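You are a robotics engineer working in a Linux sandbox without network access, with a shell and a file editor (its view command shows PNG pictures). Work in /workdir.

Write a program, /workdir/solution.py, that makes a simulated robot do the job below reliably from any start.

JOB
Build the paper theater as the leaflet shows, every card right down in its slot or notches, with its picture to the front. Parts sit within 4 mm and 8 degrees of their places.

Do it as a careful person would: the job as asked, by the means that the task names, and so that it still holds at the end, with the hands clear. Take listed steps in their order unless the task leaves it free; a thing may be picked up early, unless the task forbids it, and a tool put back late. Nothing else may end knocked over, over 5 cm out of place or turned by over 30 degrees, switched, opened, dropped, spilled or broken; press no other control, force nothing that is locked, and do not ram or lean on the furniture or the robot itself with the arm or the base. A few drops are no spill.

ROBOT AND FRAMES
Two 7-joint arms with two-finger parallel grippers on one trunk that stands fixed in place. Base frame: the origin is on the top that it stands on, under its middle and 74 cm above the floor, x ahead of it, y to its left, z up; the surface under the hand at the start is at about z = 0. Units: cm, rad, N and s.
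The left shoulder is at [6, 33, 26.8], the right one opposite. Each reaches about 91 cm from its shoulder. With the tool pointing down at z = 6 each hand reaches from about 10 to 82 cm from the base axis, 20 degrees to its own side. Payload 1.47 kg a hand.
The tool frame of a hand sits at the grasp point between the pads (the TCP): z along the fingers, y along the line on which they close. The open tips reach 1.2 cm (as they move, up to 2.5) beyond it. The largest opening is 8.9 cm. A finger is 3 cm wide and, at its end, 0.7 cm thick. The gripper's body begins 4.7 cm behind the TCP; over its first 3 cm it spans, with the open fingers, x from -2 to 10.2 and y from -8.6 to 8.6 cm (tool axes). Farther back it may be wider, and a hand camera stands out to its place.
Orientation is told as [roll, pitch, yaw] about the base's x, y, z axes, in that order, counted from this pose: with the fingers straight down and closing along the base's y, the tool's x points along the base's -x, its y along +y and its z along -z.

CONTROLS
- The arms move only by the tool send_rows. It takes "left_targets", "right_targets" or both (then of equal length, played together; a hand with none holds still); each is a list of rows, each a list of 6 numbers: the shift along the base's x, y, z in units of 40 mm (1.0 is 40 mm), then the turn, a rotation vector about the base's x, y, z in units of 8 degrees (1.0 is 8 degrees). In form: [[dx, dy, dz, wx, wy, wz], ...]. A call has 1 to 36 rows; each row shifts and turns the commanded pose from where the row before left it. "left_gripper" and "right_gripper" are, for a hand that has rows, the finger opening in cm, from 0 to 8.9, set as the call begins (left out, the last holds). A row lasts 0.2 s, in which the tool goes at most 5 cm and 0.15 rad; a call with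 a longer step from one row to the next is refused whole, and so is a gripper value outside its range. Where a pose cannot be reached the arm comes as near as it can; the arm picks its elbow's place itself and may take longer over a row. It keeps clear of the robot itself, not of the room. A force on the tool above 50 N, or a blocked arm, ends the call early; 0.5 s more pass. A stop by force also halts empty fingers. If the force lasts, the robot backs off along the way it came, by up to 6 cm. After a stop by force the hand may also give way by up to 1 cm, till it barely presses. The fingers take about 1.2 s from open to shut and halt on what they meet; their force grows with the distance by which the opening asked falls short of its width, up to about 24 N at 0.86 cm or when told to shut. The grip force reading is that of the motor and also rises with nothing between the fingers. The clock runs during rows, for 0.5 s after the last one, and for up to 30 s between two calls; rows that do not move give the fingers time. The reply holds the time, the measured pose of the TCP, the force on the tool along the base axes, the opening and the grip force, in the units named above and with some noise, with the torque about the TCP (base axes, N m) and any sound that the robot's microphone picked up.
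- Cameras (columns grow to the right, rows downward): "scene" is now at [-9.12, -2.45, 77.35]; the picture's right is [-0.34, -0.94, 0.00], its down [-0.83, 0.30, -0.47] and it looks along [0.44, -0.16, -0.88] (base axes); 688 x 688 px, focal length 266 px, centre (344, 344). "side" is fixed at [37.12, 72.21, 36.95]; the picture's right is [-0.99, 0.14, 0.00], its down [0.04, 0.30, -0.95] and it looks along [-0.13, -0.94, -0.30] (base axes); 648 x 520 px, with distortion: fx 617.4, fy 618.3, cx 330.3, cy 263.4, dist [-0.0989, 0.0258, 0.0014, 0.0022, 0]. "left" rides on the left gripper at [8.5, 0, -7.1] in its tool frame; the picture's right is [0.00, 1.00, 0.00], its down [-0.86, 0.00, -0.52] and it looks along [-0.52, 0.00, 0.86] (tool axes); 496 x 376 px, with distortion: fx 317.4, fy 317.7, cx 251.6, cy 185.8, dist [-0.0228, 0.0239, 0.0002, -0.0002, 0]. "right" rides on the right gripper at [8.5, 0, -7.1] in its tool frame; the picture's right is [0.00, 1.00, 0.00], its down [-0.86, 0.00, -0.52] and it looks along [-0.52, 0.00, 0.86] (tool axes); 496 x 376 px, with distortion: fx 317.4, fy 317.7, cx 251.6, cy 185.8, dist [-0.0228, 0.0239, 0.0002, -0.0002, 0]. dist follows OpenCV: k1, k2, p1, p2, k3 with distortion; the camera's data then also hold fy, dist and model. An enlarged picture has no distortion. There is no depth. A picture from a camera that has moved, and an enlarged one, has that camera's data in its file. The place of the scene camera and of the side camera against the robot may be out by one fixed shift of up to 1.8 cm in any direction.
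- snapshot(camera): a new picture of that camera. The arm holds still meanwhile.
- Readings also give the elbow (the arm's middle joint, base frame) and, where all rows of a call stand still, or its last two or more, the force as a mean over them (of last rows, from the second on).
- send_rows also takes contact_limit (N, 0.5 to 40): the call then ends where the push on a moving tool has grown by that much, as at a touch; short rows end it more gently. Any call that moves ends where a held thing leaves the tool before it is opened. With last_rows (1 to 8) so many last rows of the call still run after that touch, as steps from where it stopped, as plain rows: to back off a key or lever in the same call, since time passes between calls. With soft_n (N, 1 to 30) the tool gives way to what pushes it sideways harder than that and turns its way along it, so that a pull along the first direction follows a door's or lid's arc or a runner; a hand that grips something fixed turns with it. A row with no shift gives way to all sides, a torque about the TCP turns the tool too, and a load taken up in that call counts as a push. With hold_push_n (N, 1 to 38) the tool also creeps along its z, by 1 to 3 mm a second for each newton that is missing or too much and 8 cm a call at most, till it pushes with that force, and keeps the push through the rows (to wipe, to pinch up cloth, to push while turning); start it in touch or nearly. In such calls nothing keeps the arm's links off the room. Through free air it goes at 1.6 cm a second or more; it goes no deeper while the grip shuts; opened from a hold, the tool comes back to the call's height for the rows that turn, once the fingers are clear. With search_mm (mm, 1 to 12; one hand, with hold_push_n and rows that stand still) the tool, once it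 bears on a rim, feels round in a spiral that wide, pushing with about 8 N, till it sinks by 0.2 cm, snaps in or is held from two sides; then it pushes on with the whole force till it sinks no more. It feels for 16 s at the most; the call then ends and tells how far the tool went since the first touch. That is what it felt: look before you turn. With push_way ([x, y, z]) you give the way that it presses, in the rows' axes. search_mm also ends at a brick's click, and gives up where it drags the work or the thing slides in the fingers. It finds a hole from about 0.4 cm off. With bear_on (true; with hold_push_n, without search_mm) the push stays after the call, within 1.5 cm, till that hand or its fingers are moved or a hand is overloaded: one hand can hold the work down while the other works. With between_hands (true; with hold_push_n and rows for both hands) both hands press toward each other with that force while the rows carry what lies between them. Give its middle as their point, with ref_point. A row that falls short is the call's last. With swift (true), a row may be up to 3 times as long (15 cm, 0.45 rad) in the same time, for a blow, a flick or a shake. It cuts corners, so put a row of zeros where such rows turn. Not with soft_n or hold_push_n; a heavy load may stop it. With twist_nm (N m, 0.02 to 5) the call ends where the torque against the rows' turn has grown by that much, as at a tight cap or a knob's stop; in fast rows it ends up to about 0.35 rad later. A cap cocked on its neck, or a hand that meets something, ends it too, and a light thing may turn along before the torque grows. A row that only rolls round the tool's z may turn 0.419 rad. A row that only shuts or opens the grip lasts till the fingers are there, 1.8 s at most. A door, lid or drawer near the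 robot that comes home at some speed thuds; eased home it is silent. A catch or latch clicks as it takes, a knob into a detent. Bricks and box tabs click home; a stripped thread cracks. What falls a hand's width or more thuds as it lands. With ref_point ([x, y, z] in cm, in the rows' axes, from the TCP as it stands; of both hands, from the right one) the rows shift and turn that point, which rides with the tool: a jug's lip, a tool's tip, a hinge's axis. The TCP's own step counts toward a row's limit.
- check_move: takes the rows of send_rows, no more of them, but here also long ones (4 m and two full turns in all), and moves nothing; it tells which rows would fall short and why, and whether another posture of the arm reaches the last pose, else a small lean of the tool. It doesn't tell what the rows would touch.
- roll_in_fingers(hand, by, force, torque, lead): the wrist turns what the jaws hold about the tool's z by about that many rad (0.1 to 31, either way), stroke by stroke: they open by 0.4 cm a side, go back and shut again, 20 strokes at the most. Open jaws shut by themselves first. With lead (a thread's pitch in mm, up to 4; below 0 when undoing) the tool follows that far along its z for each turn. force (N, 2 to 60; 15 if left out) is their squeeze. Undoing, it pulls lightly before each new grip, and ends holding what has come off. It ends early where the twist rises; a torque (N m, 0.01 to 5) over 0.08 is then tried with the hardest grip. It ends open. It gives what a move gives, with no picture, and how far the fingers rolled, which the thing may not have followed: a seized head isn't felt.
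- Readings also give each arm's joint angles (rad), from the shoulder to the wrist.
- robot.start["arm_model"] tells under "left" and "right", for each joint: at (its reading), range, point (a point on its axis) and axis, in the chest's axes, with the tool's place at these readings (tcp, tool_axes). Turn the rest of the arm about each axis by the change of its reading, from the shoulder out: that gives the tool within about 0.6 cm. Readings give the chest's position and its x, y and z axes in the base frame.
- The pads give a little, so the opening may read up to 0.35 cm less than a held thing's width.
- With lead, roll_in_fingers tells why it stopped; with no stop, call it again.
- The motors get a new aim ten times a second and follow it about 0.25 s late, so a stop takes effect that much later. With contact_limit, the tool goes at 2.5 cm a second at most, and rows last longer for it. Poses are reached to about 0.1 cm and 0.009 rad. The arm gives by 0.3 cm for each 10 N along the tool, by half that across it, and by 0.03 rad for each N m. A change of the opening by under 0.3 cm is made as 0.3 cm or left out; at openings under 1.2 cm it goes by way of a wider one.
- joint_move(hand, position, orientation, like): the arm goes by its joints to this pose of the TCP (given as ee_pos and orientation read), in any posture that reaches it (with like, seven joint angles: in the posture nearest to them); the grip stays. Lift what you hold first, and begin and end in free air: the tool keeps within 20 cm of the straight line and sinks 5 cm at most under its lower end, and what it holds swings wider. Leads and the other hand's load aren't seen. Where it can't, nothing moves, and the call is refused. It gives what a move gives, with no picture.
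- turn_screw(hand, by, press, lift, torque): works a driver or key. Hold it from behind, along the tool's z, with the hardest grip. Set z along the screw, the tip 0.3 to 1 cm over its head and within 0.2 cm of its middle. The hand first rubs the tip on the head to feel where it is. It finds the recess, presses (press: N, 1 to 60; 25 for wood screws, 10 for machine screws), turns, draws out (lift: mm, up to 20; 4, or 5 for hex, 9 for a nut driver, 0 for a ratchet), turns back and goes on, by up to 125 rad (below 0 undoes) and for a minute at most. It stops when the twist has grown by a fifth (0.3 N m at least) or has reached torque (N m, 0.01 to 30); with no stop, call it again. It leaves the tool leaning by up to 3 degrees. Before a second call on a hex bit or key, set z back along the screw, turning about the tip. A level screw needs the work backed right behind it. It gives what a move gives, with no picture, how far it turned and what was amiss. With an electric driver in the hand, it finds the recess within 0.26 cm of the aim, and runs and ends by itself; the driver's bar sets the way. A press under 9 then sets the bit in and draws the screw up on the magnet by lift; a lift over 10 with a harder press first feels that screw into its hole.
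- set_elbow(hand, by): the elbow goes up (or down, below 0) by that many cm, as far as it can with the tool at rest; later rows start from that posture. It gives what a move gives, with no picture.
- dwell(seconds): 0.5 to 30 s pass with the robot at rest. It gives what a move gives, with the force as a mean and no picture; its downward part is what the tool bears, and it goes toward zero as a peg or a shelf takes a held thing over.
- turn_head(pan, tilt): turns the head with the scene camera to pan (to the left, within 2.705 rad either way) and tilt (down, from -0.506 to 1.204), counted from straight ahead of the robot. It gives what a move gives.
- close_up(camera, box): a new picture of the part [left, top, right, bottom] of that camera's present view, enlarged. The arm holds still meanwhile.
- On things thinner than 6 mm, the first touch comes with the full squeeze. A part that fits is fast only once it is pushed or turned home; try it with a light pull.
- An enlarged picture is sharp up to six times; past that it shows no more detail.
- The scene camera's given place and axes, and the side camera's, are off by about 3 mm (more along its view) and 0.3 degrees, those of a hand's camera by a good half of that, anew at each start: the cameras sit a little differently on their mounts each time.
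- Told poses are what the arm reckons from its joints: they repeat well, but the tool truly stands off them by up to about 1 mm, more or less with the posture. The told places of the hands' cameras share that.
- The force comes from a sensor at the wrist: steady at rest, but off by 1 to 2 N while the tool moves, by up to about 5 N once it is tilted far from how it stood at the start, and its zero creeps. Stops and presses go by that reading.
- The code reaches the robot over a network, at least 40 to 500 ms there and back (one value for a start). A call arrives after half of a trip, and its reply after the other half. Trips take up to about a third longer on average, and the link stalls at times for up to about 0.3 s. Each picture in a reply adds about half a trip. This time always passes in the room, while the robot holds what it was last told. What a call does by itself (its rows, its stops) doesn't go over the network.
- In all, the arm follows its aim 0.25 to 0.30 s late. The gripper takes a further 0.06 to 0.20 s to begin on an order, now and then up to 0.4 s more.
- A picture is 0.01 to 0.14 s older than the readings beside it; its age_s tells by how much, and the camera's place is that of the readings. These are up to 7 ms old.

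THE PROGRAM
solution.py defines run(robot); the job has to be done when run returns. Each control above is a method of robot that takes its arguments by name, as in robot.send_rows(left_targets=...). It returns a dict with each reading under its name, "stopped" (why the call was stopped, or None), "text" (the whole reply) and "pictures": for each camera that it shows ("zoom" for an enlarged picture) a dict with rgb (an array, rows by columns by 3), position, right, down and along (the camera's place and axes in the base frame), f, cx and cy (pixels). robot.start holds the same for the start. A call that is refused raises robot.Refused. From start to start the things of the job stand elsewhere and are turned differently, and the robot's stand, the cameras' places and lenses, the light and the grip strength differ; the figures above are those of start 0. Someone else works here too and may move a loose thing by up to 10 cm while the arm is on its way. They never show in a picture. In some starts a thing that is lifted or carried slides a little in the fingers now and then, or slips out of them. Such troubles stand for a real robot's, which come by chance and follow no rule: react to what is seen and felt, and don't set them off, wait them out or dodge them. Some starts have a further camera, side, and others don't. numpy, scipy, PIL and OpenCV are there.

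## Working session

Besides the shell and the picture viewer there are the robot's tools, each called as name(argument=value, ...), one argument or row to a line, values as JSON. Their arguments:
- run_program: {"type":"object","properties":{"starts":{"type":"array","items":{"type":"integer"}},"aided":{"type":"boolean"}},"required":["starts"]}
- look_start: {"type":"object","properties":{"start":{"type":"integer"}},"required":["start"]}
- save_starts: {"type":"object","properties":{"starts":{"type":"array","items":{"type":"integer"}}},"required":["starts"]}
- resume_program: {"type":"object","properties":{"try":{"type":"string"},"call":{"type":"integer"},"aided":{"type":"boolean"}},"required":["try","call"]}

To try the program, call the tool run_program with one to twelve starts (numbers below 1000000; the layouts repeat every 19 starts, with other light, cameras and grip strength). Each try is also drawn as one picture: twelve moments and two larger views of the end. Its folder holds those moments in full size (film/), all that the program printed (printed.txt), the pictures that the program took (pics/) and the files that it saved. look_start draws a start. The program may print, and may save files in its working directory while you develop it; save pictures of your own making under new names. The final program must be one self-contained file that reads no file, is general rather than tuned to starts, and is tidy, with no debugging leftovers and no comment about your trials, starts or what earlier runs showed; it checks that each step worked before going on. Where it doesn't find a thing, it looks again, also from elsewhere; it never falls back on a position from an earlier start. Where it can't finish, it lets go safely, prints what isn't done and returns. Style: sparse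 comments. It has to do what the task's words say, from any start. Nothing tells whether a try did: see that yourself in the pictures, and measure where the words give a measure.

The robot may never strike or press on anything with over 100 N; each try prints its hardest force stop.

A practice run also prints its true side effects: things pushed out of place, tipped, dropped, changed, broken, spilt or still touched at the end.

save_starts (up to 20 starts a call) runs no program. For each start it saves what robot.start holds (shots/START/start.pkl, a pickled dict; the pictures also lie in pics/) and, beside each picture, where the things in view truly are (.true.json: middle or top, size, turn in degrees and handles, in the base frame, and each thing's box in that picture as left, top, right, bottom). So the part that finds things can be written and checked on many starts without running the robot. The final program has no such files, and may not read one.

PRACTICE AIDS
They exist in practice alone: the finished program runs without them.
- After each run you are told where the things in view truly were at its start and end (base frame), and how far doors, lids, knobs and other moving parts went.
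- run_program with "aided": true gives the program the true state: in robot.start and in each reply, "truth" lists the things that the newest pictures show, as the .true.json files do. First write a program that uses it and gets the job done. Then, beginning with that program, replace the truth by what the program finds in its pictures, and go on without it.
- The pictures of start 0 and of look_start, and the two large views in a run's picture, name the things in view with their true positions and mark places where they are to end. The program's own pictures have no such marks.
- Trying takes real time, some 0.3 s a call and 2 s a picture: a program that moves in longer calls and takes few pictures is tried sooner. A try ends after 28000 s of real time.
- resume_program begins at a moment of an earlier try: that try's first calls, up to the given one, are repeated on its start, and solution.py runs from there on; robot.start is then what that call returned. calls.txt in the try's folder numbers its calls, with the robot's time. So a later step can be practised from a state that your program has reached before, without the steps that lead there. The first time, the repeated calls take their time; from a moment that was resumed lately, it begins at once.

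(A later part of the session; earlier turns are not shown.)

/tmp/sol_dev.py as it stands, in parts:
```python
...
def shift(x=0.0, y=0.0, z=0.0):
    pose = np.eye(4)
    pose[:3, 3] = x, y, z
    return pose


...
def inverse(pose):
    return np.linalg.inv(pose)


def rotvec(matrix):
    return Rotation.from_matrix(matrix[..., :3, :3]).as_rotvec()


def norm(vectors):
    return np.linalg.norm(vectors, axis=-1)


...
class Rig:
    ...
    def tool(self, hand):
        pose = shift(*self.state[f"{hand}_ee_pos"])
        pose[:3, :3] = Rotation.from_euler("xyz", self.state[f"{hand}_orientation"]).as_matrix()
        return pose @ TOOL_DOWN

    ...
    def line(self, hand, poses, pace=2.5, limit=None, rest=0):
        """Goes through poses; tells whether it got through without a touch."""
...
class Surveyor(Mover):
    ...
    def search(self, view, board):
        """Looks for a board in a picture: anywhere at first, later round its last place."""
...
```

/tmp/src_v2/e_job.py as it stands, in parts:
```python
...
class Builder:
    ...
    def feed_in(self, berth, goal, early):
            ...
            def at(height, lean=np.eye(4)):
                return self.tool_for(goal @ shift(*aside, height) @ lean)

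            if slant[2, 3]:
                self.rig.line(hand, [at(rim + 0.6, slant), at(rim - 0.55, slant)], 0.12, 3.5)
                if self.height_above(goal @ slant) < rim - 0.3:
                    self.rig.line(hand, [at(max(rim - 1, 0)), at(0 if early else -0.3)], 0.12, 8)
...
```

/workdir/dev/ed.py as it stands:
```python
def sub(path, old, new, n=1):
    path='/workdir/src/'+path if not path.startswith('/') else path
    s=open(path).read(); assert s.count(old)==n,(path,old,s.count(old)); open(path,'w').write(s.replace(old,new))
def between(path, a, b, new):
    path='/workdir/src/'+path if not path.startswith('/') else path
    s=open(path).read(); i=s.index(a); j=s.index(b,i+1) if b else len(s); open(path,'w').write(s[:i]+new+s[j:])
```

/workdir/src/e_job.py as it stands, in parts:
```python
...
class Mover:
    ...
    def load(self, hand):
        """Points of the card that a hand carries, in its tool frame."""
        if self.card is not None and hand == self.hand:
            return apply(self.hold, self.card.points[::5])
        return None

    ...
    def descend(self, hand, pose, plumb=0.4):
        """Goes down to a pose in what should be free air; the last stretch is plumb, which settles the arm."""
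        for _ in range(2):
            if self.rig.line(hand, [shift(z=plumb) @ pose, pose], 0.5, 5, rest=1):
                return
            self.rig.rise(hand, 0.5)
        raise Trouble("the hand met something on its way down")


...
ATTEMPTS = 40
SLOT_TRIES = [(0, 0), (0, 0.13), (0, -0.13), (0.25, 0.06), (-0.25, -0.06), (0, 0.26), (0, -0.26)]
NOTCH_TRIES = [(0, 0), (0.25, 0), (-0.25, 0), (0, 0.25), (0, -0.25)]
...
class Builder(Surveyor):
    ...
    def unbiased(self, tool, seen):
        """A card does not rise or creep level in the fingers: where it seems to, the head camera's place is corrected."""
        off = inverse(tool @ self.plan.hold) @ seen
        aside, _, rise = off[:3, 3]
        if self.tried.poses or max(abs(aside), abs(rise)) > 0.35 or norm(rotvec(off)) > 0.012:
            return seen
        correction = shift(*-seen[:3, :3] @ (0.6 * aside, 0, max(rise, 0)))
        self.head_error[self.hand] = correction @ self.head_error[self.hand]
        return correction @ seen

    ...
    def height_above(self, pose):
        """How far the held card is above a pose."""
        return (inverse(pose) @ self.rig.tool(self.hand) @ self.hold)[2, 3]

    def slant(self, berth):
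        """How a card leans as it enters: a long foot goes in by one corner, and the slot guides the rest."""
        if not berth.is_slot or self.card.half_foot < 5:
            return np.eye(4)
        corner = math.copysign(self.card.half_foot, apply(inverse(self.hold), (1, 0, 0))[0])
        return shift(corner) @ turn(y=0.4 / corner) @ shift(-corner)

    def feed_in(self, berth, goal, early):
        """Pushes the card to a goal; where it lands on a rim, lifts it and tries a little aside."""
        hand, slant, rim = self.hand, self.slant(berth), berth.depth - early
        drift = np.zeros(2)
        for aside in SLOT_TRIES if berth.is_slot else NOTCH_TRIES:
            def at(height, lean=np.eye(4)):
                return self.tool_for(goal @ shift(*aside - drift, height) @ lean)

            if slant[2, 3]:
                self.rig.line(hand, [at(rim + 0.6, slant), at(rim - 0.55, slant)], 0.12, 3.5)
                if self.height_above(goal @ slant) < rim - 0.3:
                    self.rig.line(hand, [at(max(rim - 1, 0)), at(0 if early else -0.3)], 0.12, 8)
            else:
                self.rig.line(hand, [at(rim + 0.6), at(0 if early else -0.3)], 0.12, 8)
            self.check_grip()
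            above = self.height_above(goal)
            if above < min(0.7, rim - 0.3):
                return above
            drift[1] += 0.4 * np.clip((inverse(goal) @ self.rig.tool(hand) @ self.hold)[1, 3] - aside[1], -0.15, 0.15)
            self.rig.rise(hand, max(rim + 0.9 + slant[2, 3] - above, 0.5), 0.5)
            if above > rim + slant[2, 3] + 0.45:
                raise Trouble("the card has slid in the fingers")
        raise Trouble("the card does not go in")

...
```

```bash
cd /workdir && python3 - <<'E'
import glob,re
for f in sorted(glob.glob('runs/029*/log.txt')+glob.glob('runs/03[03]*/log.txt')):
    out={'left':[],'right':[]}; h=None; fresh=False
    for l in open(f):
        if l.startswith('=='): h='left' if ' left cost' in l else 'right'; fresh=True
        if l.startswith('>>'): fresh=False
        m=re.search(r'show q\S+ d \[(.*?)\] (\S+)° raw \[(.*?)\]',l)
        if m and fresh:
            x,z=map(float,m.group(3).split()); out[h].append('%+.0f,%+.0f%s'%(x*100,z*100,'r' if abs(float(m.group(2)))>0.69 else '')); fresh=False
    print(f[5:-8]); print('   L',' '.join(out['left']),'  R',' '.join(out['right']))
E
```

```text
029_start0
   L -9,+3 -14,+8 -3,-2 -0,-5   R -9,+8 -0,-7 +5,+1r -4,-1 +0,-11 -2,+0 +3,-41
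029_start3
   L -2,+10 +13,+0 +13,-14r -2,+6 +6,-1 +4,-3 -3,-1   R -3,+8 +3,-33 -10,+8 +4,-3 -1,-2
029_start4
   L +9,+9 -13,-31r -1,+2 -6,+2 -1,+4 -2,-5   R -10,+9 -14,-4 -16,-5 -0,-1 +33,-82r +12,+3 +10,-153 +7,+0
029_start45
   L +12,+26 +2,-0 -1,-2 +7,-210 -14,-21 -8,-67   R +6,+30 +0,-3 +3,-0 +1,-33r +19,+8 -8,-1
029_start5
   L -11,+6 -9,+1 +1,+1 -2,+2   R -13,-4 -13,-2 -5,-3 -19,-0 -1,-2 +2,+13 +1,+3
029_start8
   L -5,+25 -15,-12r -66,-31r +7,+6 -4,+4 -7,+1   R +3,+24 +55,-36r +7,-50 -14,+1 +2,+3 -11,-2 -2,-51
030_start0
   L -3,-2 -19,+12 -1,-6 -24,-7 -17,-9   R -1,+6 -4,-4 -10,+5 -8,-13 -2,-13 -1,-10 -8,-36
030_start3
   L +3,+13 +5,-1 -12,+0 +1,+5 +18,-50 -13,-13 +43,-47r   R -9,-193 +3,+15 -5,-3 -6,-2
030_start5
   L -12,+4 -22,-6 -12,-3 +5,+6 -7,-4   R -11,-160 -25,+9 -3,+4 -10,+1 +2,-7 +10,+5 -10,-10
030_start8
   L -6,+33 -5,-9 +10,+4 -1,-4 +7,-7 -8,-3 -0,+3   R +7,+8 +6,-26 +36,-16r +8,+23 +1,-5 -4,-47 -6,-19 -4,-2
033_start1
   L -0,-12 +19,-7 -3,-4 +19,-9 -7,-4   R -5,-28 +12,-24 -14,-17 +25,-16 -7,-20 -18,-16 +9,-12
033_start10
   L +5,-3 -7,-6 +2,-5 +26,-62r -17,-33r +2,-3   R +21,-198 +19,-39 +1,-3 +10,-8 +12,+1 -3,-5
033_start2
   L -7,+14 -11,+12 -13,-4 -13,-2 +14,-10 -2,-4   R -9,+10 +4,+3 -8,-2 -10,+1 +4,-6 +8,-2
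033_start7
   L +4,+18 +17,+2 +3,+5 +7,-10 +27,+4 +10,-55   R +14,-34 -3,+29 +4,-166 +6,+1 +10,+6 -8,+0
033_start8
   L -5,+25 +82,-108r +5,+4 -5,-0 +14,-1 +4,+4 -5,-0   R -3,+29 +16,-4 -12,+2 +6,-201 -2,-3 +11,-1
033_start9
   L +51,-24 -31,-2 -3,-11 +19,-11 +17,-5 +9,-3 +5,+3   R -11,-29 -34,-14 +13,-16 -2,-18 +0,-21 +1,-20
```

```bash
cd /workdir && python3 - <<'E'
import sys; sys.path.insert(0,'dev')
from ed import *
f='e_job.py'
sub(f,'''        """Goes down to a pose in what should be free air; the last stretch is plumb, which settles the arm."""
        for _ in range(2):
            if self.rig.line(hand, [shift(z=plumb) @ pose, pose], 0.5, 5, rest=1):
                return
''','''        """Goes down to a pose in free air; after a plumb stretch the arm's error is steady and can be allowed for."""
        for _ in range(2):
            if self.rig.line(hand, [shift(z=plumb) @ pose, pose], 0.5, 5, rest=1):
                self.rig.aim[hand] = self.rig.tool(hand)
                return
''')
sub(f,'''SLOT_TRIES = [(0, 0), (0, 0.13), (0, -0.13), (0.25, 0.06), (-0.25, -0.06), (0, 0.26), (0, -0.26)]''',
'''SLOT_TRIES = [(0, 0), (0, 0.11), (0, -0.11), (0.22, 0.05), (-0.22, -0.05), (0, 0.22), (0, -0.22),
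              (-0.22, 0.1), (0.22, -0.1)]''')
sub(f,'''        drift = np.zeros(2)
''','')
sub(f,'''shift(*aside - drift, height) @ lean)

''','''shift(*aside, height) @ lean)

            if any(aside):
                self.descend(hand, at(rim + 0.8, slant), 0.3)
''')
sub(f,'''            drift[1] += 0.4 * np.clip((inverse(goal) @ self.rig.tool(hand) @ self.hold)[1, 3] - aside[1], -0.15, 0.15)
''','')
sub(f,'''max(rim + 0.9 + slant[2, 3] - above, 0.5), 0.5)''','''max(rim + 1.1 + slant[2, 3] - above, 0.5), 0.5)''')
sub(f,'''at(rim - 0.55, slant)], 0.12, 3.5)
                if self.height_above(goal @ slant) < rim - 0.3:
                    self.rig.line(hand, [at(max(rim - 1, 0)), ''','''at(rim - 0.75, slant)], 0.12, 3.5)
                if self.height_above(goal @ slant) < rim - 0.45:
                    self.rig.line(hand, [at(max(rim - 1.1, 0)), ''')
sub(f,'''        """A card does not rise or creep level in the fingers: where it seems to, the head camera's place is corrected."""''',
'''        """Where a freshly taken card seems only a little off, it is the head camera's place that is corrected."""''')
sub(f,'''        if self.tried.poses or max(abs(aside), abs(rise)) > 0.35 or norm(rotvec(off)) > 0.012:''','''        if self.tried.poses or self.tried.misses or abs(aside) > 0.35 or not -0.33 < rise < 0.6 or norm(rotvec(off)) > 0.012:''')
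sub(f,'''(0.6 * aside, 0, max(rise, 0)))''','''(0.6 * aside, 0, rise))''')
E
cat dev/rl.py | head -40; python3 - <<'E'
import pickle
d=pickle.load(open('/workdir/runs/033_start1/log.pkl','rb'))
for f in d['fits']:
    if f[0]=='board' and f[1]<22: print(f[1],f[2],f[6],'q%.2f n%d'%f[7][1:],f[7][0][:3,3].round(2))
E
ls runs/033_start1/pics | grep png | head -22 | tr '\n' ' '
```

```text
import sys,glob,pickle,cv2,numpy as np
sys.path.insert(0,'/workdir/dev')
from layouts import *
from mont import mont
np.set_printoptions(precision=3,suppress=True,linewidth=220)
class Run:
    def __init__(s,run):
        s.dir=glob.glob(f'/workdir/runs/{run}*')[0]; d=pickle.load(open(s.dir+'/log.pkl','rb')); s.__dict__.update(d)
        files=sorted(f for f in glob.glob(s.dir+'/pics/*.png') if not f.split('/')[-1].startswith('000_'))
        s.pics={}; s.call={}; i=0; s.reading={}; last=s.start
        for n,name,k,r in s.log:
            if 'left_ee_pos' in r: last=r
            for c,p in r.get('pictures',{}).items():
                i+=1; s.pics[i]=dict(p,file=files[i-1],cam=c,n=n); s.reading[i]=last
    def pic(s,i):
        p=s.pics[i]; return dict(p,rgb=cv2.imread(p['file'])[:,:,::-1].copy())
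    def at(s,n): return [i for i,p in s.pics.items() if p['n']==n][0]
    def fitview(s,S,f):
        v=S.View(s.pic(f[1])); v.pose=f[3]; v.clear=np.unpackbits(f[-1])[:v.clear.size].reshape(v.clear.shape); return v
2 base 2 q0.55 n254 [30.71  2.33  0.82]
2 base 2 q0.53 n249 [30.98  2.16  1.34]
2 base 2 q0.55 n254 [30.71  2.33  0.82]
2 base 2 q0.52 n161 [ 28.33 -21.78   0.66]
2 base 2 q0.44 n135 [ 29.08 -22.28  -0.5 ]
2 base 2 q0.52 n161 [ 28.33 -21.78   0.66]
2 base 2 q0.24 n91 [ 31.11 -17.14  -0.8 ]
2 base 2 q0.27 n87 [ 31.55 -17.05  -0.15]
2 base 2 q0.24 n91 [ 31.11 -17.14  -0.8 ]
2 sky 2 q0.97 n131 [ 28.91 -21.92   0.73]
2 sky 2 q0.77 n69 [ 28.97 -21.98   0.58]
2 sky 2 q0.97 n129 [ 28.89 -21.91   0.77]
2 sky 2 q0.32 n63 [31.18  0.99 -0.1 ]
2 sky 2 q0.50 n92 [31.27  1.32 -0.1 ]
2 sky 2 q0.32 n63 [31.18  0.99 -0.1 ]
2 sky 2 q0.29 n55 [ 30.96 -18.13  -0.32]
2 sky 2 q0.28 n48 [ 3.15e+01 -1.80e+01  3.00e-02]
2 sky 2 q0.29 n55 [ 30.96 -18.13  -0.32]
2 arch 2 q0.78 n123 [ 28.97 -22.03   0.47]
2 arch 2 q0.76 n85 [ 28.95 -21.96   0.65]
2 arch 2 q0.78 n123 [ 28.93 -21.98   0.59]
2 arch 2 q0.35 n69 [31.3   1.34 -0.17]
2 arch 2 q0.48 n90 [31.28  1.33 -0.12]
2 arch 2 q0.35 n69 [31.3   1.34 -0.17]
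2 arch 2 q0.20 n48 [ 30.99 -18.57  -0.39]
2 arch 2 q0.15 n53 [ 30.89 -18.44  -0.08]
2 arch 2 q0.20 n48 [ 30.99 -18.57  -0.39]
3 base 2 q0.94 n281 [30.53  2.34  0.99]
3 base 2 q0.47 n243 [30.99  2.17  1.29]
3 base 2 q0.44 n251 [30.99  2.17  1.29]
3 base 2 q0.32 n144 [24.76 26.76  0.48]
3 base 2 q0.48 n138 [24.78 26.77  0.44]
3 base 2 q0.32 n144 [24.76 26.76  0.48]
3 base 2 q0.25 n84 [ 3.215e+01  2.347e+01 -3.000e-02]
3 base 2 q0.25 n81 [32.24 23.43 -0.19]
3 base 2 q0.25 n84 [ 3.215e+01  2.347e+01 -3.000e-02]
3 arch 2 q0.51 n59 [31.28  1.32 -0.12]
3 arch 2 q0.67 n85 [31.27  1.33 -0.12]
3 arch 2 q0.20 n52 [31.74  3.12 -0.15]
3 arch 2 q0.50 n101 [28.55 27.76  0.42]
3 arch 2 q0.42 n56 [28.64 27.82  0.33]
3 arch 2 q0.50 n101 [28.55 27.76  0.42]
3 arch 2 q0.35 n53 [29.13  0.03  0.16]
3 arch 2 q0.48 n49 [29.09  0.03  0.23]
3 arch 2 q0.35 n53 [29.13  0.03  0.16]
4 arch 2 q0.81 n127 [ 28.97 -22.     0.52]
4 arch 2 q0.77 n88 [ 28.93 -21.93   0.71]
4 arch 2 q0.83 n127 [ 28.9  -21.93   0.68]
4 arch 2 q0.39 n58 [ 30.91 -18.23  -0.21]
4 arch 2 q0.18 n39 [ 31.4  -18.53   0.26]
4 arch 2 q0.39 n58 [ 30.91 -18.23  -0.21]
4 arch 2 q0.42 n82 [ 29.15 -15.64   0.29]
4 arch 2 q0.41 n59 [ 29.05 -15.95   0.56]
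4 arch 2 q0.42 n82 [ 29.15 -15.64   0.29]
5 arch 2 q0.79 n50 [ 27.91 -21.81  -0.03]
5 arch 2 q0.50 n52 [ 27.97 -21.7   -0.04]
5 arch 2 q0.75 n46 [ 27.82 -21.83  -0.04]
5 arch 2 q0.55 n57 [ 2.974e+01  3.110e+00 -1.000e-02]
5 arch 2 q0.73 n57 [2.913e+01 6.300e-01 1.000e-02]
5 arch 2 q0.15 n27 [ 2.94e+01  1.81e+00 -2.00e-02]
5 arch 2 q0.88 n66 [ 2.733e+01  2.757e+01 -1.000e-02]
5 arch 2 q0.86 n69 [27.35 27.57 -0.  ]
5 arch 2 q0.88 n57 [ 2.734e+01  2.757e+01 -1.000e-02]
6 arch 2 q0.20 n24 [2.892e+01 4.700e-01 2.000e-02]
6 arch 2 q0.62 n50 [2.885e+01 2.500e-01 1.000e-02]
6 arch 2 q0.20 n24 [2.892e+01 4.700e-01 2.000e-02]
6 arch 2 q0.73 n51 [ 27.7  -22.58   0.  ]
6 arch 2 q0.59 n55 [ 2.767e+01 -2.255e+01 -1.000e-02]
6 arch 2 q0.69 n47 [ 2.763e+01 -2.259e+01 -2.000e-02]
6 arch 2 q0.89 n66 [ 2.718e+01  2.723e+01 -1.000e-02]
6 arch 2 q0.83 n67 [2.722e+01 2.723e+01 1.000e-02]
6 arch 2 q0.86 n58 [2.721e+01 2.723e+01 1.000e-02]
7 arch 2 q0.48 n52 [ 2.987e+01  7.600e-01 -1.000e-02]
7 arch 2 q0.45 n46 [29.8   0.61  0.  ]
7 arch 2 q0.48 n52 [ 2.987e+01  7.600e-01 -1.000e-02]
7 arch 2 q1.00 n123 [27.44 27.07 -0.04]
7 arch 2 q0.73 n73 [27.41 27.08 -0.04]
7 arch 2 q1.00 n115 [27.44 27.07 -0.05]
7 arch 2 q0.06 n7 [30.8  -1.91 -0.  ]
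7 arch 2 q0.21 n7 [ 2.9e+01 -9.8e-01  1.0e-02]
7 arch 2 q0.06 n7 [30.8  -1.91 -0.  ]
8 base 3 q0.42 n246 [30.91  2.15  1.41]
9 base 2 q0.67 n266 [30.6   2.34  0.92]
9 base 2 q0.81 n276 [30.53  2.34  1.  ]
9 base 2 q0.17 n144 [23.39  4.1   1.1 ]
9 base 2 q0.17 n144 [23.39  4.1   1.1 ]
9 base 2 q0.53 n256 [30.7   2.33  0.82]
10 base 3 q0.97 n286 [30.33  2.31  1.28]
14 base 3 q1.00 n288 [29.77  1.6  -0.09]
14 base 3 q0.75 n259 [29.78  1.6  -0.09]
15 base 3 q0.44 n246 [30.89  2.13  1.46]
16 base 2 q0.50 n249 [30.99  2.18  1.27]
16 base 2 q0.50 n249 [30.99  2.18  1.27]
16 base 2 q0.19 n83 [29.98  2.28  0.12]
16 base 2 q0.50 n250 [31.    2.18  1.25]
17 base 2 q1.00 n297 [29.39  1.79 -0.03]
17 base 2 q1.00 n297 [29.39  1.79 -0.03]
17 base 2 q0.11 n170 [35.19  0.33 -0.04]
17 base 2 q0.11 n170 [35.19  0.33 -0.04]
17 base 2 q0.30 n86 [28.1   1.74  0.  ]
17 base 2 q1.00 n297 [29.39  1.79 -0.03]
18 base 3 q0.44 n248 [30.9   2.14  1.43]
19 base 2 q0.95 n285 [30.54  2.35  0.98]
19 base 2 q0.53 n253 [30.99  2.17  1.31]
19 base 2 q0.24 n156 [23.65  4.08  0.98]
19 base 2 q0.24 n156 [23.65  4.08  0.98]
19 base 2 q0.53 n253 [30.98  2.17  1.31]
20 base 3 q0.95 n285 [30.32  2.31  1.29]
000_left.png 000_right.png 000_scene.png 000_side.png 006_scene.png 007_zoom.png 008_zoom.png 009_zoom.png 015_right.png 024_left.png 028_left.png 031_zoom.png 032_zoom.png 033_zoom.png 039_left.png 043_left.png 047_left.png 050_left.png 054_zoom.png 055_zoom.png 060_left.png 064_zoom.png 
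```

```bash
cd /workdir; ls; ls src dev runs; wc -l src/*
```

```text
bak
dev
pics
runs
shots
solution.py
src
start0
dev:
an.py
brief.sh
cards.pkl
cards_rect.py
cards_rect2.py
ds.py
ed.py
feedstat.py
kin0.py
kin1.py
layouts.py
lib0.py
mk.py
mont.py
p1.py
p2.py
p3.py
r_find.sh
ref.pkl
rl.py
slots.py
t_cmd.py
t_edge.py
t_face.py
t_fg.py
t_find.py
t_head.py
t_jm.py
t_plan.py
t_reach.py
t_reach2.py
t_ref.py
t_res.py
t_rim.py
t_route.py
t_salv.py
t_search.py
t_see.py
t_show.py
t_show2.py
t_verd.py
wrap.py
x_data.py
x_drop.py
x_fric.py
x_fric2.py
x_insp.py
x_jm.py
x_jm2.py
x_lift.py
x_pics.py
x_probe.py
x_soft.py

runs:
002_start8
003_start8
004_start11
005_start11
006_start11
007_start11
008_start11
009_start0
009_start3
009_start4
009_start5
010_start4
011_start5
012_start4
013_start3
013_start4
013_start5
013_start8
014_start11
014_start3
014_start4
014_start8
015_start11
016_start11
017_start13
017_start18
017_start3
017_start4
017_start6
017_start8
018_start20
018_start21
018_start24
018_start26
018_start27
018_start28
018_start29
018_start31
019_start45
020_start13
020_start6
021_start13
022_start13
023_start6
024_start6
025_start6
026_start13
026_start18
026_start6
027_start6
028_start6
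029_start0
029_start3
029_start4
029_start45
029_start5
029_start8
030_start0
030_start3
030_start5
030_start8
031_start5
032_start5
033_start1
033_start10
033_start2
033_start7
033_start8
033_start9

src:
a_kit.py
b_arm.py
c_vision.py
c_vision2.py
c_vision3.py
d_rig.py
e_job.py
   306 src/a_kit.py
   344 src/b_arm.py
   311 src/c_vision.py
   267 src/c_vision2.py
   312 src/c_vision3.py
   117 src/d_rig.py
   642 src/e_job.py
  2299 total
```

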